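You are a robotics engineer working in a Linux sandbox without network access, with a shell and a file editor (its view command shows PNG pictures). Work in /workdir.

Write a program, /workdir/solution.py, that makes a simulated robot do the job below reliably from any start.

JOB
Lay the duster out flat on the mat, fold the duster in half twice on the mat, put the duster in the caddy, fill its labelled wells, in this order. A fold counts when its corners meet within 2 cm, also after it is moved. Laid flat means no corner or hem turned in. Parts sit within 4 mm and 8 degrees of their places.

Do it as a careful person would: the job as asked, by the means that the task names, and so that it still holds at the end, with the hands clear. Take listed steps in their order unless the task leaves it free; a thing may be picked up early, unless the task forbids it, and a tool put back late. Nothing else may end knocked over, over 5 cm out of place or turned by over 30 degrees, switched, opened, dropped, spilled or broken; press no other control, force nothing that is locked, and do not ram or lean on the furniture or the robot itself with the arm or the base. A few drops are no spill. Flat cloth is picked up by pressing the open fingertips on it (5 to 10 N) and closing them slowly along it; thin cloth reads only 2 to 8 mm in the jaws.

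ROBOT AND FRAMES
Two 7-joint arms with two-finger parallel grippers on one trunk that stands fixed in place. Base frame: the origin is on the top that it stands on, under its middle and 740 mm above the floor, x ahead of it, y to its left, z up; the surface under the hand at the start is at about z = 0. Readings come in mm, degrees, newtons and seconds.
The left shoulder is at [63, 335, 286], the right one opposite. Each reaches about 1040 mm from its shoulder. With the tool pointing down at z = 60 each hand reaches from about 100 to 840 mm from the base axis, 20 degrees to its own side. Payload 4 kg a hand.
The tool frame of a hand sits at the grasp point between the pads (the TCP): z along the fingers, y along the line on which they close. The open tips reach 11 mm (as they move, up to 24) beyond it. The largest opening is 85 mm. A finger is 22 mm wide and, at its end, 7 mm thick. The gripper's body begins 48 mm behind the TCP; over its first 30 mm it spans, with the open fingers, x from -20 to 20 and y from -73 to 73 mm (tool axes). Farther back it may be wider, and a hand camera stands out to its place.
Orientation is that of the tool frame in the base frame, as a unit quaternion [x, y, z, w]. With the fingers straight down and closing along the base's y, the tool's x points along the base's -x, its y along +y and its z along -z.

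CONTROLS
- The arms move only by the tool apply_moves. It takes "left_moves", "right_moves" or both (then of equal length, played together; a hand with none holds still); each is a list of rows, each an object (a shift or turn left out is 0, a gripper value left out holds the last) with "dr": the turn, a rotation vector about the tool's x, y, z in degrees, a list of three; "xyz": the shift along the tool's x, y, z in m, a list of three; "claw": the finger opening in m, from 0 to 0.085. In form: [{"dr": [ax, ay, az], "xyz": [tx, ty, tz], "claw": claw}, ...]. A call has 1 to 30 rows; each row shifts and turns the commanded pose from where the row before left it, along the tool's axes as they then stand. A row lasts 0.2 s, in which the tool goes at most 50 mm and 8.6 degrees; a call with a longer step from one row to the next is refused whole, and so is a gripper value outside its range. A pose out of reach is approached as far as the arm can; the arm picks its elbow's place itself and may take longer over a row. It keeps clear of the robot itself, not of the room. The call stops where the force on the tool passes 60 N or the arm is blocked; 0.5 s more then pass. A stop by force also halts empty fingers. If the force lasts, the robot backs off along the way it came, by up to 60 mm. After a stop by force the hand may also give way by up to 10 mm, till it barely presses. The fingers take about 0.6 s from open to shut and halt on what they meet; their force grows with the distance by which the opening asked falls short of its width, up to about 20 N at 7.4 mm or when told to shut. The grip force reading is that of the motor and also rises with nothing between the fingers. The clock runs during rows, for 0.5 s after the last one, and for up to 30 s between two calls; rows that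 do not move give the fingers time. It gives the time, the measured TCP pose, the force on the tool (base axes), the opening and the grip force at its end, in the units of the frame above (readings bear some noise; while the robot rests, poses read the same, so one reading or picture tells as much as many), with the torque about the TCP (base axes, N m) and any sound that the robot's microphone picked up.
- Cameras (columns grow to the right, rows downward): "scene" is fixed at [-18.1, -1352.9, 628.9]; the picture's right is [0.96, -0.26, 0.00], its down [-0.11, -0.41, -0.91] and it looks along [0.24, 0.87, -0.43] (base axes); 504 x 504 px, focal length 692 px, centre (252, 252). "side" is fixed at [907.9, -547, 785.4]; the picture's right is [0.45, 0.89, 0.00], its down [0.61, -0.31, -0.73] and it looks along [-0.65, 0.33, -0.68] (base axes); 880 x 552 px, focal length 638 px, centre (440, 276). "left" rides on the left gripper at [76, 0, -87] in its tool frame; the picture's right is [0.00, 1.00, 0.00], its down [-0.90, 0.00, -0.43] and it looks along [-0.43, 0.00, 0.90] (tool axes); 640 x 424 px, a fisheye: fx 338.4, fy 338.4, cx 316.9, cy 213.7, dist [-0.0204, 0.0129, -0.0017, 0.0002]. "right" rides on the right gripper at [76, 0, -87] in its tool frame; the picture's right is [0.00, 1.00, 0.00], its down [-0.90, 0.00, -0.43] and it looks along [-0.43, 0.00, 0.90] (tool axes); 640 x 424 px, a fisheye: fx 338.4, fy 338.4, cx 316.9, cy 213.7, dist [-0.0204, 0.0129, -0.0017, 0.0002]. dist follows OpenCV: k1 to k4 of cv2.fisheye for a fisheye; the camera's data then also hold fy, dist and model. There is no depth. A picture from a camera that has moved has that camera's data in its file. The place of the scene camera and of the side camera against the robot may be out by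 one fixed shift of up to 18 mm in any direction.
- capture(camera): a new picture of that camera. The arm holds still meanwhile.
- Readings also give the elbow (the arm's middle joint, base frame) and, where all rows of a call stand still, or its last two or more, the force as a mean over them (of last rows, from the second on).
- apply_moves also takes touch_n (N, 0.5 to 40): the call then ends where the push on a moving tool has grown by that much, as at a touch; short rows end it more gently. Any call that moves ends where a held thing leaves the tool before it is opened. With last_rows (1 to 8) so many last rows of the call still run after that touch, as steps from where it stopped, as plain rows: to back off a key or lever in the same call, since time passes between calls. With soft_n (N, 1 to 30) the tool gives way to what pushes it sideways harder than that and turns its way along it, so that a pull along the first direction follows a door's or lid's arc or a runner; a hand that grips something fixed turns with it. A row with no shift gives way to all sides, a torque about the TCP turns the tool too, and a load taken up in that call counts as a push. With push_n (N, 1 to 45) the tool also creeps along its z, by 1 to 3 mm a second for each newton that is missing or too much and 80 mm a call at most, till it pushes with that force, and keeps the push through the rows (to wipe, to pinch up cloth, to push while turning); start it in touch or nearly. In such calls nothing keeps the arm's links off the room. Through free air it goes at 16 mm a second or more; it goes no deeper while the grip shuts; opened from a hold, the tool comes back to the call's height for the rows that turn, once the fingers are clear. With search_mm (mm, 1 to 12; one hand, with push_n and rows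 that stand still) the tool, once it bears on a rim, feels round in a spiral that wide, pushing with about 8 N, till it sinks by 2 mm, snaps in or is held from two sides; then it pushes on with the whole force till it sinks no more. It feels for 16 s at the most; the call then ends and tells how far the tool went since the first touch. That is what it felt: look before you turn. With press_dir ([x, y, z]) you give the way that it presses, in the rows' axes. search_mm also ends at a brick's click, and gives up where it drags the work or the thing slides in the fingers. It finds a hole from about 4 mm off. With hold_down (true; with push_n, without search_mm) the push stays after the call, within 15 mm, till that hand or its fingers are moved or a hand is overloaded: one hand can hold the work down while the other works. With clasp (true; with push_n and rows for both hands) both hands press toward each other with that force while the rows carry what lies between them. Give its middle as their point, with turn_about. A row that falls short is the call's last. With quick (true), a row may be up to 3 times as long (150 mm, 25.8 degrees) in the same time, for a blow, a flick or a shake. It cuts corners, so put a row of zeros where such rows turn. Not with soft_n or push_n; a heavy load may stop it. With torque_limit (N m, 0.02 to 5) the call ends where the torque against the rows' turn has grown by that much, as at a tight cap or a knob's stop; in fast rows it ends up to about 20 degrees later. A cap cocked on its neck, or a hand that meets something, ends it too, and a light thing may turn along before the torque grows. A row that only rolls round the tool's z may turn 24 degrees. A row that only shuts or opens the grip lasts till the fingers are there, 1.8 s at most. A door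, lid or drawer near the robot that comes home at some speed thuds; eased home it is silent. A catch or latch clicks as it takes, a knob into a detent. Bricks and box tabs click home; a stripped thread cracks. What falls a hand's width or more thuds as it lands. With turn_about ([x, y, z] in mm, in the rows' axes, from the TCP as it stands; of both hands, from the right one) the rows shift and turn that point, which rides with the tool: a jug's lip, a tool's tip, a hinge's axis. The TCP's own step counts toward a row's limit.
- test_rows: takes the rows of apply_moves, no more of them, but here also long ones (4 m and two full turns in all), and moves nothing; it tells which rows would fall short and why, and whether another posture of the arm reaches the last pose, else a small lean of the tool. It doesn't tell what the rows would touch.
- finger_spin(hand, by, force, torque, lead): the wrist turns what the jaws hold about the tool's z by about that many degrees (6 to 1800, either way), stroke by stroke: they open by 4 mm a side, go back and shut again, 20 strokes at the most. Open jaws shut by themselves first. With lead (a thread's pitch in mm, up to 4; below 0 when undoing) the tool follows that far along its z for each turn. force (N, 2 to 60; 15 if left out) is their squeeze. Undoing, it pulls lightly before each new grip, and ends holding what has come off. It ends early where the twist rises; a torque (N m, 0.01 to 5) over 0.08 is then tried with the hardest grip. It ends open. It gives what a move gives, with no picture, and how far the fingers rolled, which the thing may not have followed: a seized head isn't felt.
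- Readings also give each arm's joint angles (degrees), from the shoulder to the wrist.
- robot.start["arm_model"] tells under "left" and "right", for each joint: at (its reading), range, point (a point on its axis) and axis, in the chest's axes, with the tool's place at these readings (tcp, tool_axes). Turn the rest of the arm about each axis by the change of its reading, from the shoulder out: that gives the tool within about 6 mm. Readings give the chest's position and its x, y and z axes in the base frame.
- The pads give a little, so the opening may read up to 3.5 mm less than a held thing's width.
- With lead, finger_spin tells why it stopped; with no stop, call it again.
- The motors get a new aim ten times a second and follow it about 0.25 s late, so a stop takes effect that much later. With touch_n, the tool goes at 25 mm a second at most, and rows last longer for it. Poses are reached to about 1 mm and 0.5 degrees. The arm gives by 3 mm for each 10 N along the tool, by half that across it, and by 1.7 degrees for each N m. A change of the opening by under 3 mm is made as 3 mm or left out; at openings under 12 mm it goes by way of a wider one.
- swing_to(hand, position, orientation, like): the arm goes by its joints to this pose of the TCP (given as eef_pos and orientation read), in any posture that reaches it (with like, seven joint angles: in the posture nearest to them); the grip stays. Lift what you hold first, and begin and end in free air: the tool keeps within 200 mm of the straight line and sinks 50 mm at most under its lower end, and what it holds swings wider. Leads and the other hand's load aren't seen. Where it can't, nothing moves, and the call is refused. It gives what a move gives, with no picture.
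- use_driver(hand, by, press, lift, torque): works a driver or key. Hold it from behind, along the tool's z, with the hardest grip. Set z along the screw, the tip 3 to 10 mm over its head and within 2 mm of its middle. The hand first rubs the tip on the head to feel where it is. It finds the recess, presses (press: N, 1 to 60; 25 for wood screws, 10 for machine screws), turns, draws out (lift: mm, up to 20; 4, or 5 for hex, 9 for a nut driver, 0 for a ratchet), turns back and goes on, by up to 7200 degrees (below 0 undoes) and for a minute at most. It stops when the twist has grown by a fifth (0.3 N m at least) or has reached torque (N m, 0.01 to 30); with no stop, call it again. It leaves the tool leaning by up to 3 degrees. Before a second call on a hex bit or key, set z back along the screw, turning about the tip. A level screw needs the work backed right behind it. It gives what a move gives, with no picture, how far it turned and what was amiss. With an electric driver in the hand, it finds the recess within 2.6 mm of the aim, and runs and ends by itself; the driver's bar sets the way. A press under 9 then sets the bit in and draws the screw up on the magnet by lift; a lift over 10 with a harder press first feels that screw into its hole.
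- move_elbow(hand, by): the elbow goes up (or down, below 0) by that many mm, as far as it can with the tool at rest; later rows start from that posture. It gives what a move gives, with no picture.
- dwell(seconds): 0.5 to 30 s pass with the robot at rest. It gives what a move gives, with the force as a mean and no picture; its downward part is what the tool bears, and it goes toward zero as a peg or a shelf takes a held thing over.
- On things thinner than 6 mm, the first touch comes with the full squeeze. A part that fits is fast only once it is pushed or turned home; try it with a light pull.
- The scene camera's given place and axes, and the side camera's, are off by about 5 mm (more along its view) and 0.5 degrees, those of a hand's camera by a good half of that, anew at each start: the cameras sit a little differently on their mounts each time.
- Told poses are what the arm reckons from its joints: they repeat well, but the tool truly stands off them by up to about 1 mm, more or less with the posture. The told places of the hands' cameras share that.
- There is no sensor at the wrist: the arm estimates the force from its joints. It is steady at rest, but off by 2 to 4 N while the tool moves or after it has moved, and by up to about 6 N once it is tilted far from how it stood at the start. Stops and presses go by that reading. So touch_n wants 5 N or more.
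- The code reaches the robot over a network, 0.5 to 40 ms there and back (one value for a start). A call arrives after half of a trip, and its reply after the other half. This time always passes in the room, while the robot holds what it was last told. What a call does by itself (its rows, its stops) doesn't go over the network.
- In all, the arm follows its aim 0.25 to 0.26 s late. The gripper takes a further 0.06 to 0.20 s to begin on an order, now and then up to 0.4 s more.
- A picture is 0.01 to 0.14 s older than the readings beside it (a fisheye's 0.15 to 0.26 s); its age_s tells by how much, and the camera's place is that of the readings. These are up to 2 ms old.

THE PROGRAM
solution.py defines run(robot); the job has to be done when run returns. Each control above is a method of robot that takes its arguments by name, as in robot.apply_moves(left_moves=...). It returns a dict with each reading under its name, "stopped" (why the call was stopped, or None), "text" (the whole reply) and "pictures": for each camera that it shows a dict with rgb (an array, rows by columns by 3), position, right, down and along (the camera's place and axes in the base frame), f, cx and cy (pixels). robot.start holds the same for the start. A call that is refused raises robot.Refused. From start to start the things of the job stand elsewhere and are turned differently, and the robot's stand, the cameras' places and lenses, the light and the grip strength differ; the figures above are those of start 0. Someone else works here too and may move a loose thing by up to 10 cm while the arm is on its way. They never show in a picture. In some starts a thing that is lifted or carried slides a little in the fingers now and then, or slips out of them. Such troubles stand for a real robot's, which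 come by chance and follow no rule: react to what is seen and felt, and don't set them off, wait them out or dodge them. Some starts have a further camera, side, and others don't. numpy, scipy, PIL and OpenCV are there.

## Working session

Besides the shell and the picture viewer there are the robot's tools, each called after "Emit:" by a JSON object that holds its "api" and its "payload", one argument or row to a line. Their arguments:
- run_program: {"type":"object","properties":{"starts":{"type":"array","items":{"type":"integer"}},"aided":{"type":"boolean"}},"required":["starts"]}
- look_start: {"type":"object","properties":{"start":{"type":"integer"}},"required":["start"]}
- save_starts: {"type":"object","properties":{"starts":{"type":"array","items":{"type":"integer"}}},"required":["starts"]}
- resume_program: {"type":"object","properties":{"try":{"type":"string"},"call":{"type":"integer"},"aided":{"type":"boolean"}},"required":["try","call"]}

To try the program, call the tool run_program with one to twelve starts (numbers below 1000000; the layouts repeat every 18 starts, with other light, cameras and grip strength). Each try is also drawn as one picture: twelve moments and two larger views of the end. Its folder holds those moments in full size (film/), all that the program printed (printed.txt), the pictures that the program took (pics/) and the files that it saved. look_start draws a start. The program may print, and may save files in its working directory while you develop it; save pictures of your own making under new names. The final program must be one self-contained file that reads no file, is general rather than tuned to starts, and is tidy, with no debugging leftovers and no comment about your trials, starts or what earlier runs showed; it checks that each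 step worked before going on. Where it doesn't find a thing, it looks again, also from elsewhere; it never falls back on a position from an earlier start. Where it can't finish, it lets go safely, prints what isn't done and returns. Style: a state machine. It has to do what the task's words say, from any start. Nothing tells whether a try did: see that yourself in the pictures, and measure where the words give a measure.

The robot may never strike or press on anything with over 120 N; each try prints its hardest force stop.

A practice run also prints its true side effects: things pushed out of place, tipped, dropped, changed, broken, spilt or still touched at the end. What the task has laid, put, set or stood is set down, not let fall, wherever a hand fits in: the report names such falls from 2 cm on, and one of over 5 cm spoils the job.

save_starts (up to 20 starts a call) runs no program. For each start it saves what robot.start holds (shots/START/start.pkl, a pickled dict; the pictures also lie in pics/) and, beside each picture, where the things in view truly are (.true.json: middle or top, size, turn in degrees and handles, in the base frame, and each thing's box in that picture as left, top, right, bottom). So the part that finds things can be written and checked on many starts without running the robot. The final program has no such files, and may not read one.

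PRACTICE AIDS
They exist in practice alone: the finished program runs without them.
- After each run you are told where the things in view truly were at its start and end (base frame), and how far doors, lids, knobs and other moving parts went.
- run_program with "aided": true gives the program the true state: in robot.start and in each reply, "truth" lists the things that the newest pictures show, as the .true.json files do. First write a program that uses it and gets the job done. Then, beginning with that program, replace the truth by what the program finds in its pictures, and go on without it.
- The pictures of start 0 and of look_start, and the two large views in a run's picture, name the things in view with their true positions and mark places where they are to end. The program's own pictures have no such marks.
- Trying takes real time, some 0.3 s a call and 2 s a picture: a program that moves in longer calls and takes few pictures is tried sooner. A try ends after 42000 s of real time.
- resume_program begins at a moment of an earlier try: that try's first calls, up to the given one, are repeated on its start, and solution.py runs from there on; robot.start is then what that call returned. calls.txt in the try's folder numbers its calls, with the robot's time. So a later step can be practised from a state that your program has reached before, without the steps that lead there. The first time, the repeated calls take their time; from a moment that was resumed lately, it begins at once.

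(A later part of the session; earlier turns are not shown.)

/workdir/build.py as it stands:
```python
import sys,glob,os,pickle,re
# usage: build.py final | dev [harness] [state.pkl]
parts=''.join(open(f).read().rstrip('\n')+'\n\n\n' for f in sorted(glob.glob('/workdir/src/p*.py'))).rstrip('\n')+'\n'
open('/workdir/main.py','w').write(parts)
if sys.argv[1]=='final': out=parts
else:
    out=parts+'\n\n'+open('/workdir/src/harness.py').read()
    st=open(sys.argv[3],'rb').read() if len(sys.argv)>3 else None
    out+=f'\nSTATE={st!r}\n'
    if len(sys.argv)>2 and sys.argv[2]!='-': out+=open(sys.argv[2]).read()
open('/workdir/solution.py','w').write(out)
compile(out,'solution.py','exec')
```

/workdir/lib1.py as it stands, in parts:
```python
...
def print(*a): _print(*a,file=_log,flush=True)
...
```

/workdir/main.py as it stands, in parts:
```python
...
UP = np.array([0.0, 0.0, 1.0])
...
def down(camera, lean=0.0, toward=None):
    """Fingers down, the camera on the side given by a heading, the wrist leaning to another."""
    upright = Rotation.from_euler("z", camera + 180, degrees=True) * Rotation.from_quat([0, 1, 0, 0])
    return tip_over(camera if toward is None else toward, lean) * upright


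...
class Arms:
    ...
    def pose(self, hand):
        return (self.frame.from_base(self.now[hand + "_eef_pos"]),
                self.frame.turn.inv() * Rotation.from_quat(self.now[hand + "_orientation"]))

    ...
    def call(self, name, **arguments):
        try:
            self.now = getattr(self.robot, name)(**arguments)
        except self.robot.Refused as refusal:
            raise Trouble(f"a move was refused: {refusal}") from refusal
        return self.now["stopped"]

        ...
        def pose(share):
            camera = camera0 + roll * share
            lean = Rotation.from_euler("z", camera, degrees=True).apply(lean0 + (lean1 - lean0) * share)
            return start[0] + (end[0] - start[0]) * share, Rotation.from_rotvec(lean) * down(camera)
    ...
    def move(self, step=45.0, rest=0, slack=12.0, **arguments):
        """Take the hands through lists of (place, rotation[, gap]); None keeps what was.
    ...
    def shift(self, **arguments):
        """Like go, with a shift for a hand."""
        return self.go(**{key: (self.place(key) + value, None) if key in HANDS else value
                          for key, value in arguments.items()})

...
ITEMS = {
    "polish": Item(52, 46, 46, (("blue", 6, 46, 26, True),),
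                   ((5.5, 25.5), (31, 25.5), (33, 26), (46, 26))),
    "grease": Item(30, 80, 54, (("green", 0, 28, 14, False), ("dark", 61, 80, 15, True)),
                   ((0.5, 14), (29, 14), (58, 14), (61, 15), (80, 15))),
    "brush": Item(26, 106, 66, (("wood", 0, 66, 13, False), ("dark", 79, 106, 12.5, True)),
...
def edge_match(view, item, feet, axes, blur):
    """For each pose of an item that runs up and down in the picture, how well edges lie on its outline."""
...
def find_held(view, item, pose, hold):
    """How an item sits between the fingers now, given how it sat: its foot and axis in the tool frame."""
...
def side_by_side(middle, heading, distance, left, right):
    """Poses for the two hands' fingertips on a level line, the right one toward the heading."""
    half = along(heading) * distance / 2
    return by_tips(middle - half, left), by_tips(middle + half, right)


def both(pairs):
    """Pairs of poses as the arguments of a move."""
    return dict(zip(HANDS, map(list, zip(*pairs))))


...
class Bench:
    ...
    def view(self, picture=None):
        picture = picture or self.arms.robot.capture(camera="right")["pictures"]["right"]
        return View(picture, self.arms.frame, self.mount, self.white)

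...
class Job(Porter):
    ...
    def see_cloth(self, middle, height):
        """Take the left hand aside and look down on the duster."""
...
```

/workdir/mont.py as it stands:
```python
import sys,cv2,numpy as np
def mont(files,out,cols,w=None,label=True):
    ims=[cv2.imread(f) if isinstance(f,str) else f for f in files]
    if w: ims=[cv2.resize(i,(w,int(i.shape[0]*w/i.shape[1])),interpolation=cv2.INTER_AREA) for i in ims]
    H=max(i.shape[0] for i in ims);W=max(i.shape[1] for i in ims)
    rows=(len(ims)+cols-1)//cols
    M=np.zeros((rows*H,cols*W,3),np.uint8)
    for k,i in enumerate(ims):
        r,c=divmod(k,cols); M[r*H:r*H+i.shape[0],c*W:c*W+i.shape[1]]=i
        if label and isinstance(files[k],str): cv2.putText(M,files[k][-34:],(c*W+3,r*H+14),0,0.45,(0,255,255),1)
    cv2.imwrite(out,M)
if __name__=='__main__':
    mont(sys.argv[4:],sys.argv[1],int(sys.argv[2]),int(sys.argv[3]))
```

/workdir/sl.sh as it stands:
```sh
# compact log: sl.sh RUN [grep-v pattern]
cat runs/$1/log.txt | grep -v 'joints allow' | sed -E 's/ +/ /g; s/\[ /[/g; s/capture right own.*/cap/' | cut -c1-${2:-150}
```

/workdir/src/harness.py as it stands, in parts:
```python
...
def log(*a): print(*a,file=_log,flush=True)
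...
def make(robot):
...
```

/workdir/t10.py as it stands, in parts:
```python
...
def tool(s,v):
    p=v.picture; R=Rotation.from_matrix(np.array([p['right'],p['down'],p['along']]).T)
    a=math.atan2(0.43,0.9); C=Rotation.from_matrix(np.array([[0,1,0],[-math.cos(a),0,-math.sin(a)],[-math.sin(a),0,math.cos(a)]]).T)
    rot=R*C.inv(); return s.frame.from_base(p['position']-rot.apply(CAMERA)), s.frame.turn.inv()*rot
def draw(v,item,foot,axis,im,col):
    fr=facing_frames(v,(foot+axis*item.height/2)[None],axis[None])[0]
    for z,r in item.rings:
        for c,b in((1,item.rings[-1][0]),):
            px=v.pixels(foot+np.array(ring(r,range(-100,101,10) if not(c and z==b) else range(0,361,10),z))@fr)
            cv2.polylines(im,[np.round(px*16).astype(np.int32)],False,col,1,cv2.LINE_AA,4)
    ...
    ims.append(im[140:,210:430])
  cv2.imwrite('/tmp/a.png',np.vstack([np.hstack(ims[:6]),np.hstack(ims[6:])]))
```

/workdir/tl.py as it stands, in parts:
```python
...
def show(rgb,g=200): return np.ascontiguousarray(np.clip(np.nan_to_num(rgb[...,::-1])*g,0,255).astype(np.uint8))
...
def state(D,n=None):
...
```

Emit:
{"api": "run_program", "payload": {
  "starts": [3,4],
  "aided": true
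}}

```text
start 3: the program ran to its end; ended at 140 s after 78 calls; force stops 0; side effects: caddy is still touched; duster is still touched; picture: runs/079_start3/film.png
truly, at the start (base frame, mm): duster middle [456.0, -515.0, 17.0], its own corners [[326.0, -582.0, 12.0], [513.0, -657.0, 5.0], [578.0, -510.0, 5.0], [387.0, -387.0, 5.0]], 35% lying open; mat top [110.0, -103.0, 2.0], turned 45.0 degrees; caddy top [454.0, -515.0, 4.0], turned 67.0 degrees; caddy middle [469.0, -479.0, 13.0], turned -23.0 degrees; tool oil dropper middle [194.0, -448.0, 54.0], turned -1.0 degrees; polish tin middle [360.0, -206.0, 24.0], turned 28.0 degrees; grease stick middle [229.0, -393.0, 40.0], turned -55.0 degrees; round brush middle [353.0, -292.0, 53.0], turned -21.0 degrees; spark plug socket middle [641.0, -623.0, 32.0], turned -66.0 degrees; deep twenty-four socket middle [585.0, -682.0, 33.0], turned -57.0 degrees; drive adaptor middle [705.0, -565.0, 20.0], turned -58.0 degrees; short thirty-two socket middle [524.0, -744.0, 19.0], turned 151.0 degrees; tall socket extension middle [639.0, -740.0, 63.0], turned -75.0 degrees; deep twenty-seven socket middle [699.0, -679.0, 33.0], turned -60.0 degrees; deep eighteen socket middle [576.0, -797.0, 33.0], turned 165.0 degrees
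truly, at the end (base frame, mm): duster middle [456.0, -515.0, 18.0], its own corners [[325.0, -568.0, 5.0], [513.0, -657.0, 5.0], [577.0, -509.0, 5.0], [386.0, -386.0, 5.0]], 34% lying open; mat top [110.0, -103.0, 2.0], turned 45.0 degrees; caddy top [453.0, -513.0, 4.0], turned 67.0 degrees; caddy middle [469.0, -477.0, 13.0], turned -23.0 degrees; tool oil dropper middle [545.0, -164.0, 54.0], turned 14.0 degrees; polish tin middle [716.0, -334.0, 23.0], turned 27.0 degrees; grease stick middle [595.0, -214.0, 40.0], turned 4.0 degrees; round brush middle [647.0, -265.0, 53.0], turned -21.0 degrees; short thirty-two socket middle [524.0, -744.0, 19.0], turned 151.0 degrees; deep twenty-four socket middle [585.0, -682.0, 33.0], turned -57.0 degrees; spark plug socket middle [641.0, -623.0, 32.0], turned -66.0 degrees; deep eighteen socket middle [576.0, -797.0, 33.0], turned 165.0 degrees; tall socket extension middle [639.0, -740.0, 63.0], turned -75.0 degrees; drive adaptor middle [705.0, -565.0, 20.0], turned -58.0 degrees; deep twenty-seven socket middle [699.0, -679.0, 33.0], turned -60.0 degrees; short twenty-four socket middle [756.0, -619.0, 19.0], turned 175.0 degrees
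spread: the left hand has no cloth

start 4: the program ran to its end; ended at 140 s after 76 calls; force stops 0; side effects: none; picture: runs/079_start4/film.png
truly, at the start (base frame, mm): duster middle [393.0, -526.0, 17.0], its own corners [[247.0, -512.0, 12.0], [364.0, -676.0, 5.0], [498.0, -587.0, 5.0], [402.0, -381.0, 5.0]], 34% lying open; mat top [110.0, -103.0, 2.0], turned 45.0 degrees; caddy top [391.0, -525.0, 4.0], turned 34.0 degrees; caddy middle [423.0, -503.0, 13.0], turned -56.0 degrees; tool oil dropper middle [174.0, -436.0, 54.0], turned -32.0 degrees; polish tin middle [396.0, -254.0, 23.0], turned 71.0 degrees; grease stick middle [266.0, -404.0, 40.0], turned 110.0 degrees; round brush middle [287.0, -322.0, 53.0], turned -50.0 degrees; deep twenty-four socket middle [585.0, -682.0, 33.0], turned -57.0 degrees; spark plug socket middle [641.0, -623.0, 32.0], turned -66.0 degrees; short thirty-two socket middle [524.0, -744.0, 19.0], turned 151.0 degrees; tall socket extension middle [639.0, -740.0, 63.0], turned -75.0 degrees; deep eighteen socket middle [576.0, -797.0, 33.0], turned 165.0 degrees; drive adaptor middle [705.0, -565.0, 20.0], turned -58.0 degrees; deep twenty-seven socket middle [699.0, -679.0, 33.0], turned -60.0 degrees; short twenty-four socket middle [756.0, -619.0, 19.0], turned 175.0 degrees
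truly, at the end (base frame, mm): duster middle [212.0, -124.0, 4.0], its own corners [[-39.0, -124.0, 3.0], [188.0, -369.0, 3.0], [457.0, -134.0, 4.0], [214.0, 112.0, 5.0]], 95% lying open; mat top [110.0, -103.0, 2.0], turned 45.0 degrees; caddy top [387.0, -519.0, 4.0], turned 35.0 degrees; caddy middle [419.0, -497.0, 13.0], turned -55.0 degrees; tool oil dropper middle [544.0, -162.0, 54.0], turned -62.0 degrees; polish tin middle [714.0, -333.0, 23.0], turned 71.0 degrees; grease stick middle [596.0, -213.0, 40.0], turned 110.0 degrees; round brush middle [648.0, -265.0, 53.0], turned -49.0 degrees
spread: the duster does not lie flat
```

```bash
cd /workdir; cat > sm.sh <<'E'
# brief log: states, troubles, findings
grep -E '^==|^!!|^   [a-z]|^      true|Error|File|REFUSED|stopped|short' runs/$1/log.txt | sed -E 's/ +/ /g; s/\[ /[/g; s/J=\[[^]]*\]//; s/(left|right) joints allow.*//' | cut -c1-${2:-150} | head -${3:-150}
E
sh sm.sh 079_start3; cat runs/079_start3/printed.txt | head -20
```

```text
== survey after call 0 rt=0 cpu=1
 true caddy [519.7 -12. 13. ] tilt 0
 true tool oil dropper [303.3 -184.6 54. ] tilt 0
 true polish tin [249.6 103.9 24. ] tilt 3
 true grease stick [289.2 -120.9 40. ] tilt 0
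 true round brush [305.5 38.2 53. ] tilt 0
 calibrate (array([0.8, 2.6, 3.8, -0.1, 0.3, 0. ]), 0.10135353846587554)
 find_mat (array([108.8, -103.5, 0. ]), np.float64(44.936648520575716))
 standing 52 [250. 105. 0.] 0 0.75
 lying 52 [224.1 109.7 26. ] -5 0.68
 standing 30 [289.4 -121.2 0. ] 0 0.59
 lying 30 [314.6 -97.2 15. ] -137 0.43
 standing 26 [305.9 38.7 0. ] 0 0.77
 lying 26 [346.9 53.7 13. ] -159 0.37
 standing 35 [302.3 -186. 0. ] 0 0.45
 lying 35 [328.3 -161.8 17.5] -134 0.27
== park after call 11 rt=20 cpu=5
 standing 52 [250.5 101.3 0. ] 0 0.61
 held 52 [1.5 0. 33.6] was [-0.4 -0. 46.2] tilt -0.3
 true polish tin [589. 265.2 30. ] tilt 2
 held 52 [1. 0. 35.5] was [1.5 0. 33.6] tilt -0.4
#21 t=38.1 ap r [589.7 262.8 45.3] F=[-0.2 1.2 1.4] gap=53.2  stopped in row 4 (right hand): the force on the tool changed by as much as was asked; th
 > 
== park after call 23 rt=39 cpu=6
 true polish tin [589.7 265.9 23. ] tilt 0
 standing 52 [589.2 266.2 0. ] 0 0.8
 held 52 [0.3 0. 47.2] was [-0.5 0. 46.5] tilt -0.6
 true polish tin [591.1 265.9 41. ] tilt 0
 held 52 [0.7 0. 46.4] was [-0.5 0. 46.5] tilt -0.6
== park after call 35 rt=53 cpu=6
 true polish tin [591.8 265.2 23. ] tilt 0
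 standing 26 [306.3 38.4 0. ] 0 0.83
 held 26 [-0.7 0. 66. ] was [-1.1 -0. 66.8] tilt 0.0
 true round brush [494.3 263.8 70. ] tilt 0
 held 26 [-1.3 0. 66. ] was [-1.1 -0. 66.8] tilt 0.6
== park after call 47 rt=70 cpu=7
 true round brush [494.3 265.2 53. ] tilt 0
 standing 30 [290.1 -120. 0. ] 0 0.51
 held 30 [18.4 0. 50. ] was [18.4 -0. 51.2] tilt 0.0
 true grease stick [422.1 263.8 60. ] tilt 0
 held 30 [18.1 0. 50.6] was [18.4 -0. 51.2] tilt 0.4
== park after call 59 rt=89 cpu=8
 true grease stick [421.4 264.5 40. ] tilt 0
 standing 35 [303.4 -183.5 0. ] 0 0.82
 held 35 [22.2 0. 58.7] was [21.5 0. 57.7] tilt -2.2
 true tool oil dropper [350.7 264.5 72. ] tilt 0
 held 35 [21.2 0. 57.8] was [21.5 0. 57.7] tilt -1.1
== spread after call 71 rt=107 cpu=9
 true tool oil dropper [350.7 264.5 54. ] tilt 0
 cloth_tip [398.9 -4.9 8. ]
 cloth_tip [491.5 -188.3 8. ]
!! TROUBLE the left hand has no cloth
== recover after call 78 rt=192 cpu=10
== end rt=192
spread: the left hand has no cloth
```

```bash
cd /workdir && sh sl.sh 079_start3 200 | sed -n '/^#12 /,/^#17 /p;/== spread/,$p' | grep -v ' cap$'; echo; sh sl.sh 079_start4 200 | sed -n '/== spread/,$p'; python mont.py /tmp/m.png 2 800 $(ls runs/079_start3/pics/*right.png | tail -1) runs/079_start3/film/11*.png $(ls runs/079_start4/pics/*right.png | tail -1) runs/079_start4/film/11*.png
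```

```text
#12 t=22.7 ap r [254.1 153.4 154.5] F=[0.6 -0.4 -0.5] gap=85.3 J=[-1 25 -35 112 18 49 -6] 
 standing 52 [250.5 101.3 0. ] 0 0.61
#14 t=23.8 ap r [251. 98.7 154.8] F=[2.5 1.1 0. ] gap=72.1 J=[-8 18 -36 122 15 44 -1] 
#15 t=28.7 ap r [249.7 100.3 45.7] F=[0.3 -0.1 2.5] gap=72.1 J=[6 33 -22 128 30 24 -15] 
#16 t=29.5 ap r [251.5 99.6 45.9] F=[0.5 0.2 0.7] gap=72.1 J=[5 32 -22 129 30 23 -14] 
#17 t=31.4 ap r [251. 99.8 46.2] F=[0.6 -0.2 0.1] gap=53.2 J=[5 32 -22 129 30 23 -14] 
== spread after call 71 rt=107 cpu=9
#72 t=121.2 ap r [459.3 -62.4 200.3] F=[1.9 0.5 1.1] gap=85.3 J=[-49 9 -25 121 1 39 16] 
 true tool oil dropper [350.7 264.5 54. ] tilt 0
 cloth_tip [398.9 -4.9 8. ]
 cloth_tip [491.5 -188.3 8. ]
#74 t=123.3 sw r [459.7 -62.6 200.1] F=[1.8 -1.2 1.3] gap=85.3 J=[-29 8 -2 122 -5 39 22] 
#75 t=125.1 ap r [499.9 -153.7 33.3] F=[2. 0.3 1.5] gap=24.3 J=[-34 40 5 110 -1 40 35] 
 own [[494, -185, 10], [677, -107, 5], [619, 43, 5], [397, -5, 5]] D 298/298 open 0.35 top 55.0
#76 t=133.1 ap r [501.3 -154.1 30.8] F=[-0.9 2.2 7.8] gap=2.7 J=[-34 40 5 110 -1 40 35] 
 own [[481, -177, 5], [677, -107, 5], [619, 43, 5], [397, -5, 5]] D 299/299 open 0.34 top 57.0
#77 t=136.8 ap l [408.8 -18.5 35.4] F=[2.3 0.4 3.7] gap=25.7 J=[80 73 18 37 8 52 -57] 
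#78 t=139.6 ap l [410.1 -18.9 31.2] F=[4.7 -0.9 5.3] gap=0.0 J=[79 73 18 38 8 51 -58] 
 own [[481, -177, 5], [677, -107, 5], [617, 43, 5], [395, -5, 5]] D 299/299 open 0.34 top 57.0
!! TROUBLE the left hand has no cloth
== recover after call 78 rt=192 cpu=10
== end rt=192

== spread after call 62 rt=95 cpu=9
#63 t=106.1 ap r [423.8 -70.6 199.7] F=[0.1 0.3 0.4] gap=84.8 J=[-3 3 16 127 6 39 -26] 
#64 cap
 true tool oil dropper [348.6 265.2 54. ] tilt 0
 cloth_tip [407.5 9.6 8. ]
 cloth_tip [387. -191.7 8. ]
#65 t=108.1 ap r [412.2 -170.1 33.5] F=[-0.4 -0.4 1. ] gap=23.5 J=[-39 34 5 127 -10 30 16] 
 own [[387, -194, 8], [585, -226, 5], [617, -68, 5], [403, 10, 5]] D 297/297 open 0.34 top 55.0
#66 t=111.4 ap r [412.9 -170.2 30.9] F=[-0.2 -1.3 6.7] gap=2.5 J=[-39 34 5 127 -10 28 16] 
 own [[381, -179, 5], [585, -226, 5], [617, -68, 5], [403, 10, 5]] D 298/298 open 0.34 top 55.0
#67 t=115.1 ap l [408.1 -10.3 35.4] F=[0.5 0.2 1.8] gap=26.3 J=[71 69 14 42 -11 48 -7] 
#68 t=122.6 ap l [410.8 -10.1 30.7] F=[3. 0.3 6.7] gap=2.5 J=[71 70 13 43 -11 46 -7] 
 own [[380, -178, 5], [585, -226, 5], [615, -66, 5], [412, 0, 4]] D 284/284 open 0.34 top 56.0
#69 t=123.9 ap l [408.4 -9.2 98.7] F=[1.4 0.4 1.2] gap=2.5 J=[71 65 13 40 -10 54 -7] 
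#69 t=123.9 ap r [413. -169.8 104.2] F=[0.6 0.1 0.6] gap=2.5 J=[-37 23 7 123 -7 43 14] 
 own [[383, -180, 69], [580, -225, 5], [611, -65, 5], [407, -1, 68]] D 282/289 open 0.34 top 94.0
#70 t=128.4 ap l [316.8 221.6 422.7] F=[-0.1 -0.1 3.5] gap=2.5 J=[56 29 15 54 -10 70 11] 
#70 t=128.4 ap r [327.5 -70.9 419.5] F=[2.1 -0.7 -0.7] gap=2.5 J=[-22 -8 -11 94 3 97 -9] 
 own [[309, -94, 382], [347, -86, 94], [334, 261, 114], [319, 230, 392]] D 356/446 open 0.19 top 420.0
#71 t=132.1 ap l [88.3 215.3 171.6] F=[-0.9 0.9 0.9] gap=2.5 J=[63 20 13 112 -5 39 12] 
#71 t=132.1 ap r [89.7 -77. 171.3] F=[0.4 -0.7 0.7] gap=2.5 J=[12 16 -53 133 8 63 -83] 
 own [[72, -109, 136], [320, -99, 1], [279, 250, 1], [82, 225, 142]] D 414/436 open 0.67 top 162.0
#72 t=134.8 ap l [-64.3 200.5 37.8] F=[-0.4 1.2 0.5] gap=2.5 J=[52 30 -3 137 -16 14 27] 
#72 t=134.8 ap r [-63.8 -92.2 37.6] F=[0.8 -1.3 0.9] gap=2.5 J=[66 35 -32 140 18 18 -126] 
 own [[-85, -120, 5], [243, -133, 3], [267, 223, 4], [-75, 209, 9]] D 492/492 open 0.92 top 26.0
#73 t=136.1 ap l [-63.7 200.6 37.7] F=[0.2 1.1 0.1] gap=35.3 J=[52 30 -3 137 -16 14 27] 
#73 t=136.1 ap r [-63.7 -92.1 37.6] F=[0.7 -1.4 0.8] gap=35.3 J=[66 35 -32 140 18 18 -126] 
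 own [[-91, -120, 3], [243, -133, 3], [267, 223, 4], [-74, 223, 3]] D 496/496 open 0.95 top 23.0
#74 t=137.2 ap l [-53.7 210.9 157.3] F=[-0.4 0.9 -0.4] gap=35.3 J=[55 11 4 127 -9 42 21] 
#74 t=137.2 ap r [-52.8 -97.6 157.8] F=[0.7 -0.6 0. ] gap=35.3 J=[39 14 -58 133 0 47 -111] 
 own [[-91, -120, 3], [243, -133, 3], [267, 223, 4], [-78, 226, 5]] D 496/496 open 0.95 top 20.0
#75 t=140.1 ap l [-70.8 269.8 300.6] F=[1.4 -0.3 0.8] gap=85.1 J=[53 -4 8 112 0 72 -1] 
#75 t=140.1 ap r [88.1 -8.3 377. ] F=[1.6 -0.7 0.4] gap=85.1 J=[48 -27 -6 113 -1 81 -9] 
#76 cap
 true caddy [497.1 -60.1 13. ] tilt 0
 cloth [[-88, -88], [268, -136], [270, 221], [-68, 247]] sides [359.2 357.4 338.9 335.6] area 0.91 miss [1.8 23.9 1.6 23.8]
!! TROUBLE the duster does not lie flat
== recover after call 76 rt=251 cpu=9
== end rt=251
```

View /tmp/m.png

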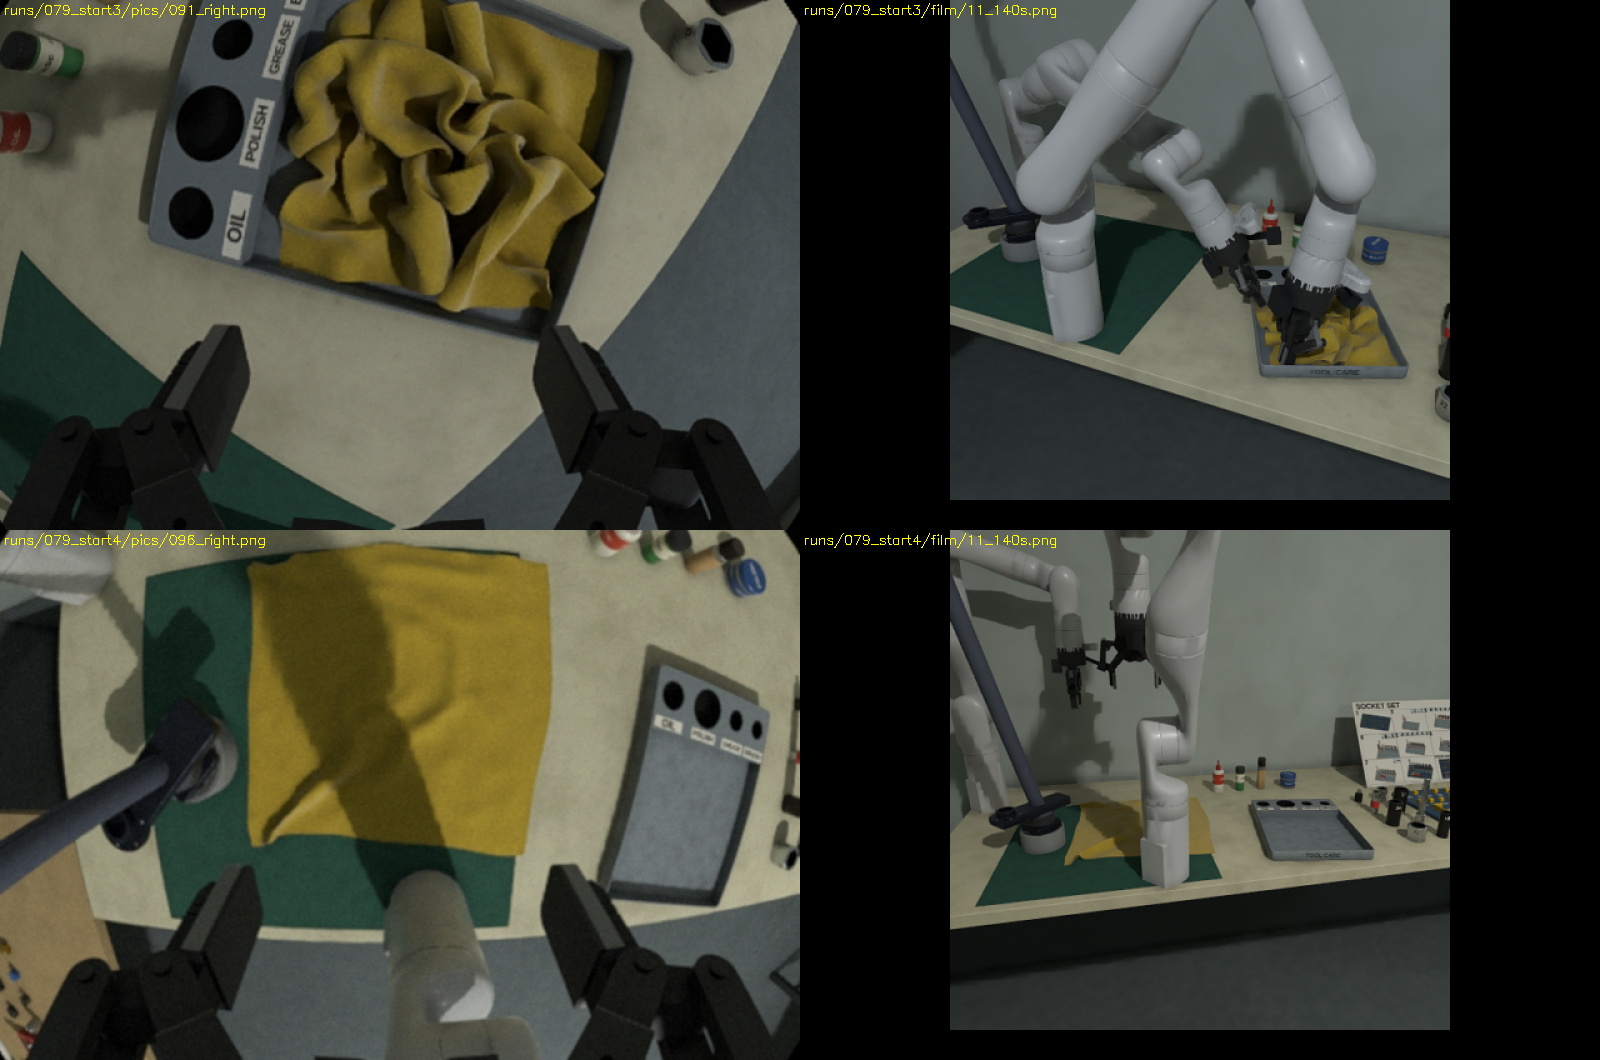

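```bash
cd /workdir && cat >> src/harness.py <<'E'
def resume(robot,n=None):
    CAMS.append('side'); job,state=make(robot); job.arms.robot.n=n or job.arms.robot.n; return job,job.arms
def guarded(f):
    def run(robot):
        try: f(robot)
        except Exception: log(traceback.format_exc())
    return run
E
cat > x2.py <<'E'
@guarded
def run(robot):
    job,arms=resume(robot,71)
    arms.move(step=20, **both([side_by_side([-40, 52, 35], -90, 300, down(-20, 5, 90), down(30, 15, 85)),side_by_side([-62, 50, 7], -90, 302, down(-15), down(20,4,90))]))
    gaps=[0,12,18,24,30,36]
    kw={}
    for h,sg in(('left',1),('right',-1)):
        kw[h+'_moves']=[{}]*3+[{'claw':g/1000,'xyz':[0,sg*(g-g0)/2000,0]} for g0,g in zip(gaps,gaps[1:])]+[{}]*2
    arms.call('apply_moves',push_n=5,**kw)
    arms.shift(left=[10, 10, 120], right=[10, -5, 120])
    job.see_cloth([90, 45], 480)
E
python build.py dev x2.py runs/079_start4/state_062_spread.pkl
cat > t14.py <<'E'
from t10 import *
s=state('runs/079_start3'); fs=sorted(glob.glob('runs/079_start3/pics/*right.png')); print([f[-13:-10] for f in fs])
ims=[]
for f in fs[7:14]:
    v=s.view(int(f[-13:-10])); it=ITEMS['polish']; pose=tool(s,v); im=show(v.rgb,230)
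    if pose[0][2]<90:
        hold=(np.array([0,0,46.]),-UP); f,a=find_held(v,it,pose,hold); print(pose[0],f,[round(float(edge_match(v,it,(pose[0]+pose[1].apply(ff))[None],pose[1].apply(aa)[None],.6)[0]),2) for ff,aa in((f,a),hold)])
        draw(v,it,pose[0]+pose[1].apply(f),pose[1].apply(a),im,(0,255,255))
    ims.append(im[100:,210:430])
cv2.imwrite('/tmp/a.png',cv2.resize(np.hstack(ims),None,fx=1.3,fy=1.3))
E
python t14.py
```

```text
['000', '001', '003', '006', '008', '011', '013', '016', '022', '025', '031', '037', '039', '045', '052', '055', '061', '067', '070', '076', '082', '085', '091']
[251.18 101.05  46.17] [ 1.07  0.   36.2 ] [0.54, 0.37]
[589.17 263.8   52.16] [ 3.87  0.   38.  ] [0.6, 0.38]
[589.73 266.44  46.51] [ 0.9   0.   46.69] [0.63, 0.52]
[590.46 266.12  64.03] [ 1.3   0.   46.29] [0.67, 0.56]
```

Emit:
{"api": "resume_program", "payload": {
  "try": "079_start4",
  "call": 71,
  "aided": true
}}

```text
start 4: the program ran to its end; ended at 135 s after 1 calls; force stops 0; side effects: duster is still touched; picture: runs/080_start4/film.png
truly, at the start (base frame, mm): duster middle [393.0, -526.0, 17.0], its own corners [[247.0, -512.0, 12.0], [364.0, -676.0, 5.0], [498.0, -587.0, 5.0], [402.0, -381.0, 5.0]], 34% lying open; mat top [110.0, -103.0, 2.0], turned 45.0 degrees; caddy top [391.0, -525.0, 4.0], turned 34.0 degrees; caddy middle [423.0, -503.0, 13.0], turned -56.0 degrees; tool oil dropper middle [174.0, -436.0, 54.0], turned -32.0 degrees; polish tin middle [396.0, -254.0, 23.0], turned 71.0 degrees; grease stick middle [266.0, -404.0, 40.0], turned 110.0 degrees; round brush middle [287.0, -322.0, 53.0], turned -50.0 degrees; deep twenty-four socket middle [585.0, -682.0, 33.0], turned -57.0 degrees; spark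 plug socket middle [641.0, -623.0, 32.0], turned -66.0 degrees; short thirty-two socket middle [524.0, -744.0, 19.0], turned 151.0 degrees; tall socket extension middle [639.0, -740.0, 63.0], turned -75.0 degrees; deep eighteen socket middle [576.0, -797.0, 33.0], turned 165.0 degrees; drive adaptor middle [705.0, -565.0, 20.0], turned -58.0 degrees; deep twenty-seven socket middle [699.0, -679.0, 33.0], turned -60.0 degrees; short twenty-four socket middle [756.0, -619.0, 19.0], turned 175.0 degrees
truly, at the end (base frame, mm): duster middle [216.0, -126.0, 5.0], its own corners [[-26.0, -140.0, 10.0], [200.0, -373.0, 1.0], [461.0, -129.0, 5.0], [207.0, 99.0, 4.0]], 94% lying open; mat top [110.0, -103.0, 2.0], turned 45.0 degrees; caddy top [387.0, -519.0, 4.0], turned 35.0 degrees; caddy middle [419.0, -497.0, 13.0], turned -55.0 degrees; tool oil dropper middle [544.0, -162.0, 54.0], turned -62.0 degrees; polish tin middle [714.0, -333.0, 23.0], turned 71.0 degrees; grease stick middle [596.0, -213.0, 40.0], turned 110.0 degrees; round brush middle [648.0, -265.0, 53.0], turned -49.0 degrees
```

```bash
cd /workdir && sh sl.sh 080_start4 200 | grep -v true; cp /tmp/a.png /tmp/tin.png; python mont.py /tmp/m.png 2 900 $(ls runs/080_start4/pics/*right.png | tail -1) /tmp/tin.png
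```

```text
#72 t=135.0 ap l [-63.2 201.9 31.3] F=[0.6 1.5 0.8] gap=2.5 J=[64 31 7 136 -15 14 17] 
#72 t=135.0 ap r [-52.4 -95.8 47.3] F=[1. -0.8 1.3] gap=2.5 J=[69 31 -32 145 28 16 -145] 
 own [[-70, -122, 10], [255, -127, 1], [267, 230, 5], [-74, 211, 4]] D 487/487 open 0.94 top 35.0
Traceback (most recent call last):
 File "solution.py", line 1558, in run
 try: f(robot)
 ~^^^^^^^
 File "solution.py", line 1566, in run
 arms.move(step=20, **both([side_by_side([-40, 52, 35], -90, 300, down(-20, 5, 90), down(30, 15, 85)),side_by_side([-62, 50, 7], -90, 302, down(-15), down(20,4,90))]))
 ~~~~~~~~~^^^^^^^^^^^^^^^^^^^^^^^^^^^^^^^^^^^^^^^^^^^^^^^^^^^^^^^^^^^^^^^^^^^^^^^^^^^^^^^^^^^^^^^^^^^^^^^^^^^^^^^^^^^^^^^^^^^^^^^^^^^^^^^^^^^^^^^^^^^^^^^^^^^^^^^^^^^^^
 File "solution.py", line 226, in move
 raise Trouble(f"the {hand} hand fell short of its pose")
<run_path>.Trouble: the right hand fell short of its pose
ls: cannot access 'runs/080_start4/pics/*right.png': No such file or directory
```

View /tmp/m.png

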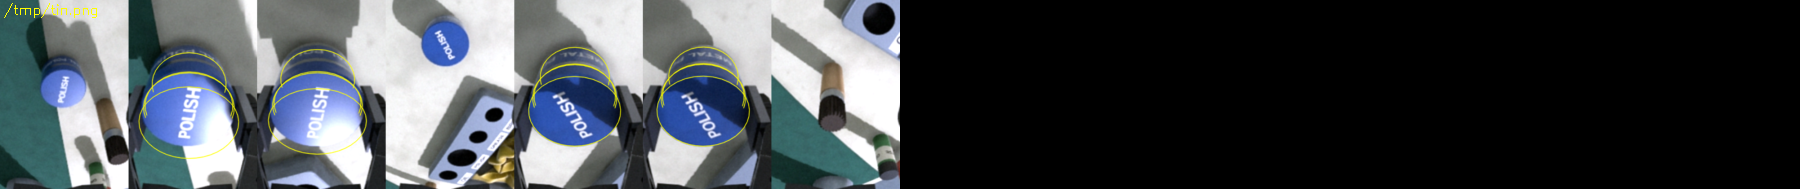

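```bash
cd /workdir; wc -l src/*.py; cat src/p1_core.py
```

```text
  108 src/harness.py
  292 src/p1_core.py
  282 src/p2_view.py
  199 src/p3_items.py
   72 src/p4_cloth.py
  339 src/p5_job.py
  256 src/p6_states.py
 1548 total
"""Lay the duster flat, fold it twice, put it in the caddy and fill the caddy's wells.

Lengths are in mm and angles in degrees.  Once the mat has been found, places are given in the
mat's frame: the origin is its middle, u runs along an edge toward the caddy, v to the left of
that, z up.  Headings count from u toward v.
"""
import dataclasses
import functools
import itertools
import math

import cv2
import numpy as np
from scipy import ndimage, optimize
from scipy.spatial.transform import Rotation

UP = np.array([0.0, 0.0, 1.0])
HANDS = ("left", "right")
CAMERA = np.array([76.0, 0.0, -87.0])      # a hand camera in its tool frame
WRIST = 310.0                              # from the TCP back to the wrist
MAT_TOP = 2.0
CLOTH = 360.0                              # the duster's side
WALL = 425.0                               # the hands stay at lower v than this


class Trouble(Exception):
    """A step did not go as it should."""


# ---------------------------------------------------------------- geometry

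def along(heading):
    """The level unit vector with this heading."""
    return np.array([math.cos(math.radians(heading)), math.sin(math.radians(heading)), 0.0])


def heading_of(vector):
    return math.degrees(math.atan2(vector[1], vector[0]))


def wrap(angle, period=360.0):
    return (angle + period / 2) % period - period / 2


def at(point, z):
    """The point moved to height z."""
    return np.array([point[0], point[1], z], float)


def span(a, b):
    """The level distance between two points."""
    return math.hypot(a[0] - b[0], a[1] - b[1])


def tip_over(toward, angle):
    return Rotation.from_rotvec(along(toward + 90) * math.radians(angle))


def down(camera, lean=0.0, toward=None):
    """Fingers down, the camera on the side given by a heading, the wrist leaning to another."""
    upright = Rotation.from_euler("z", camera + 180, degrees=True) * Rotation.from_quat([0, 1, 0, 0])
    return tip_over(camera if toward is None else toward, lean) * upright


def attitude(rot):
    """The camera's heading, and the lean as a rotation vector in axes turned by that heading."""
    fingers = rot.apply(UP)
    lean = tip_over(heading_of(-fingers), math.degrees(math.atan2(span(fingers, UP), -fingers[2])))
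    camera = heading_of((lean.inv() * rot).apply([1, 0, 0]))
    return camera, Rotation.from_euler("z", -camera, degrees=True).apply(lean.as_rotvec())


def by_tips(tips, rot, gap=0.0):
    """The pose that has the lowest edge of the fingertips at a point."""
    beyond = math.sqrt(57.5 ** 2 - (gap / 2 - 5.5) ** 2) - 33
    tcp = np.asarray(tips, float) - rot.apply(UP) * beyond + UP * 11 * abs(rot.apply([1, 0, 0])[2])
    return tcp, rot


def by_camera(place, rot):
    """The pose that has the hand's camera at a point."""
    return np.asarray(place, float) - rot.apply(CAMERA), rot


class Frame:
    """A level frame, given in the base frame."""

    def __init__(self, origin=(0, 0, 0), heading=0.0):
        self.origin = at(origin, 0)
        self.turn = Rotation.from_euler("z", heading, degrees=True)

    def to_base(self, point):
        return self.origin + self.turn.apply(np.asarray(point, float))

    def from_base(self, point):
        return self.turn.inv().apply(np.asarray(point, float) - self.origin)


# ---------------------------------------------------------------- arms

class Chain:
    """The joints of one arm, in the base frame."""

    def __init__(self, model, chest):
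        self.zero = np.array(model["at"])
        self.limits = np.array(model["range"])
        self.points = np.array(model["point"]) + chest
        self.axes = np.array(model["axis"]) / np.linalg.norm(model["axis"], axis=1)[:, None]
        self.tcp = np.array(model["tcp"]) + chest
        self.tool = Rotation.from_matrix(np.array(model["tool_axes"]).T).as_matrix()

    def forward(self, angles):
        rot, shift, points, axes = np.eye(3), np.zeros(3), [], []
        for point, axis, angle in zip(self.points, self.axes, angles - self.zero):
            points.append(rot @ point + shift)
            axes.append(rot @ axis)
            turn = cv2.Rodrigues(axes[-1] * math.radians(angle))[0]
            rot, shift = turn @ rot, turn @ (shift - points[-1]) + points[-1]
        return rot @ self.tcp + shift, rot @ self.tool, np.array(points), np.array(axes)

    def solve(self, place, rot):
        """Joint angles with the elbow up, and by how much they miss the pose."""
        out = heading_of(place - rot.apply(UP) * WRIST - self.points[0])
        sign = np.sign(self.axes[0][2])
        angles = np.array([sign * out, 20, 0, 100, 0, 60, -sign * wrap(out - heading_of(rot.apply([1, 0, 0])))])
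        goal = rot.as_matrix()
        for _ in range(60):
            tcp, tool, points, axes = self.forward(angles)
            miss = np.r_[place - tcp, 300 * cv2.Rodrigues(goal @ tool.T)[0].ravel()]
            jacobian = np.vstack([np.cross(axes, tcp - points).T, 300 * axes.T])
            inverse = jacobian.T @ np.linalg.inv(jacobian @ jacobian.T + 100 * np.eye(6))
            elbow_up = np.array([0, 0, -0.5 * math.radians(angles[2]), 0, 0, 0, 0])
            change = inverse @ miss + elbow_up - inverse @ (jacobian @ elbow_up)
            change *= min(1.0, 0.4 / max(np.abs(change).max(), 1e-9))
            angles = np.clip(angles + np.degrees(change), self.limits[:, 0], self.limits[:, 1])
            if np.abs(change).max() < 1e-3:
                break
        return angles, np.linalg.norm(miss)


class Arms:
    """Both arms, moved by poses in the work frame."""

    def __init__(self, robot):
        self.robot = robot
        self.now = robot.start
        self.frame = Frame()
        chest = np.array(robot.start["chest position"])
        self.chains = {hand: Chain(robot.start["arm_model"][hand], chest) for hand in HANDS}

    def pose(self, hand):
        return (self.frame.from_base(self.now[hand + "_eef_pos"]),
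                self.frame.turn.inv() * Rotation.from_quat(self.now[hand + "_orientation"]))

    def place(self, hand):
        return self.pose(hand)[0]

    def gap(self, hand):
        return self.now[hand + "_finger_gap"]

    def force(self, hand):
        return self.frame.turn.inv().apply(self.now[hand + "_wrist_force"])

    def foot(self, hand):
        return at(self.frame.from_base(self.chains[hand].points[0]), 0)

    def posture(self, hand, pose):
        return self.chains[hand].solve(self.frame.to_base(pose[0]), self.frame.turn * pose[1])

    def call(self, name, **arguments):
        try:
            self.now = getattr(self.robot, name)(**arguments)
        except self.robot.Refused as refusal:
            raise Trouble(f"a move was refused: {refusal}") from refusal
        return self.now["stopped"]

    def between(self, hand, start, end):
        """The way from one pose to another, as a function of 0 to 1, rolling as the wrist allows."""
        (camera0, lean0), (camera1, lean1) = attitude(start[1]), attitude(end[1])
        out0, out1 = (heading_of(p - rot.apply(UP) * WRIST - self.foot(hand)) for p, rot in (start, end))
        roll = wrap(out1 - out0) + wrap(camera1 - out1) - wrap(camera0 - out0)
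        if abs(wrap(roll)) < 60:
            roll = wrap(roll)

        def pose(share):
            camera = camera0 + roll * share
            lean = Rotation.from_euler("z", camera, degrees=True).apply(lean0 + (lean1 - lean0) * share)
            return start[0] + (end[0] - start[0]) * share, Rotation.from_rotvec(lean) * down(camera)
        return pose

    def move(self, step=45.0, rest=0, slack=12.0, **arguments):
        """Take the hands through lists of (place, rotation[, gap]); None keeps what was.

        Returns True where a touch that was asked for ended the move.
        """
        ways = {hand: arguments.pop(hand) for hand in HANDS if hand in arguments}
        ends = {hand: self.pose(hand) for hand in ways}
        rows = {hand: [] for hand in ways}
        for stage in zip(*ways.values()):
            legs, count = {}, 1
            for hand, (place, rot, *gap) in zip(ways, stage):
                start = ends[hand]
                ends[hand] = (start[0] if place is None else np.asarray(place, float),
                              start[1] if rot is None else rot)
                leg = self.between(hand, start, ends[hand])
                rate = max((leg(s)[1].inv() * leg(s + 0.01)[1]).magnitude() for s in (0, 0.5, 0.99)) * 100
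                count = max(count, math.ceil(np.linalg.norm(ends[hand][0] - start[0]) / step),
                            math.ceil(math.degrees(rate) / 8.2))
                legs[hand] = leg, {"claw": gap[0] / 1000} if gap else {}
            for hand, (leg, claw) in legs.items():
                poses = [leg(i / count) for i in range(count + 1)]
                rows[hand] += [{"xyz": (rot0.inv().apply(place1 - place0) / 1000).tolist(),
                                "dr": (rot0.inv() * rot1).as_rotvec(degrees=True).tolist(), **claw}
                               for (place0, rot0), (place1, rot1) in zip(poses, poses[1:])]
        rows = {hand: some + [{}] * rest for hand, some in rows.items()}
        for first in range(0, len(next(iter(rows.values()))), 30):
            part = {hand + "_moves": some[first:first + 30] for hand, some in rows.items()}
            stopped = self.call("apply_moves", **part, **arguments)
            if stopped and "as much as was asked" in stopped:
                return True
            if stopped:
                raise Trouble(f"a move was stopped: {stopped}")
        for hand, (place, rot) in ends.items():
            reached, turned = self.pose(hand)
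            if np.linalg.norm(reached - place) > slack or (turned.inv() * rot).magnitude() > 0.15:
                raise Trouble(f"the {hand} hand fell short of its pose")
        return False

    def go(self, **arguments):
        """Like move, with one pose for a hand."""
        return self.move(**{key: [value] if key in HANDS else value for key, value in arguments.items()})

    def shift(self, **arguments):
        """Like go, with a shift for a hand."""
        return self.go(**{key: (self.place(key) + value, None) if key in HANDS else value
                          for key, value in arguments.items()})

    def jaws(self, **gaps):
        """Set the openings, and wait till the fingers stand."""
        self.go(**{hand: (None, None, gap) for hand, gap in gaps.items()}, rest=1)
        self.await_fingers(gaps)

    def await_fingers(self, gaps):
        for _ in range(3):
            before = {hand: self.gap(hand) for hand in gaps}
            if all(abs(before[hand] - gap) < 4 for hand, gap in gaps.items()):
                break
            self.call("dwell", seconds=0.5)
            if all(abs(before[hand] - self.gap(hand)) < 0.5 for hand in gaps):
                break

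    def pinch(self, hands, opening, push=6.0, inward=None):
        """Press the open fingertips on cloth and shut them slowly.

        With inward, the hand follows so that only the outer finger slides, in that direction.
        """
        gaps = [opening, *np.arange(opening - 5.5, 11.9, -5.5), 0.0]
        arguments = {}
        for hand in hands:
            to_tool = self.pose(hand)[1].inv()
            follow = np.zeros(3) if inward is None else to_tool.apply(inward) / 2000
            closing = [{"claw": gap / 1000, "xyz": (follow * (wider - gap)).tolist()}
                       for wider, gap in zip(gaps, gaps[1:])]
            arguments[hand + "_moves"] = [{}] * 3 + closing + [{}] * 3
            if len(hands) == 1:
                arguments["press_dir"] = to_tool.apply(-UP).tolist()
        stopped = self.call("apply_moves", push_n=push, **arguments)
        if stopped:
            raise Trouble(f"a pinch was stopped: {stopped}")

    def swing(self, hand, pose):
        """Go to a pose by the joints, into the posture with the elbow up."""
        stopped = self.call("swing_to", hand=hand, position=self.frame.to_base(pose[0]).tolist(),
                            orientation=(self.frame.turn * pose[1]).as_quat().tolist(),
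                            like=self.posture(hand, pose)[0].tolist())
        if stopped:
            raise Trouble(f"a swing was stopped: {stopped}")

    def raise_elbow(self, hand, allowed=45):
        """Bring an elbow that has sunk to one side back up, in free air."""
        if abs(self.now[hand + "_joint angles"][2]) > allowed:
            self.swing(hand, self.pose(hand))

    def reaches(self, hand, pose):
        """Whether the arm has this pose well within its range."""
        chain = self.chains[hand]
        wrist = self.frame.to_base(pose[0] - pose[1].apply(UP) * WRIST)
        if not 262 < np.linalg.norm(wrist - chain.points[1]) < 722:
            return False
        angles, miss = self.posture(hand, pose)
        room = np.minimum(angles - chain.limits[:, 0], chain.limits[:, 1] - angles)
        return miss < 3 and bool(np.all(room > [5, 5, 5, 2, 5, 8, 18]))
```

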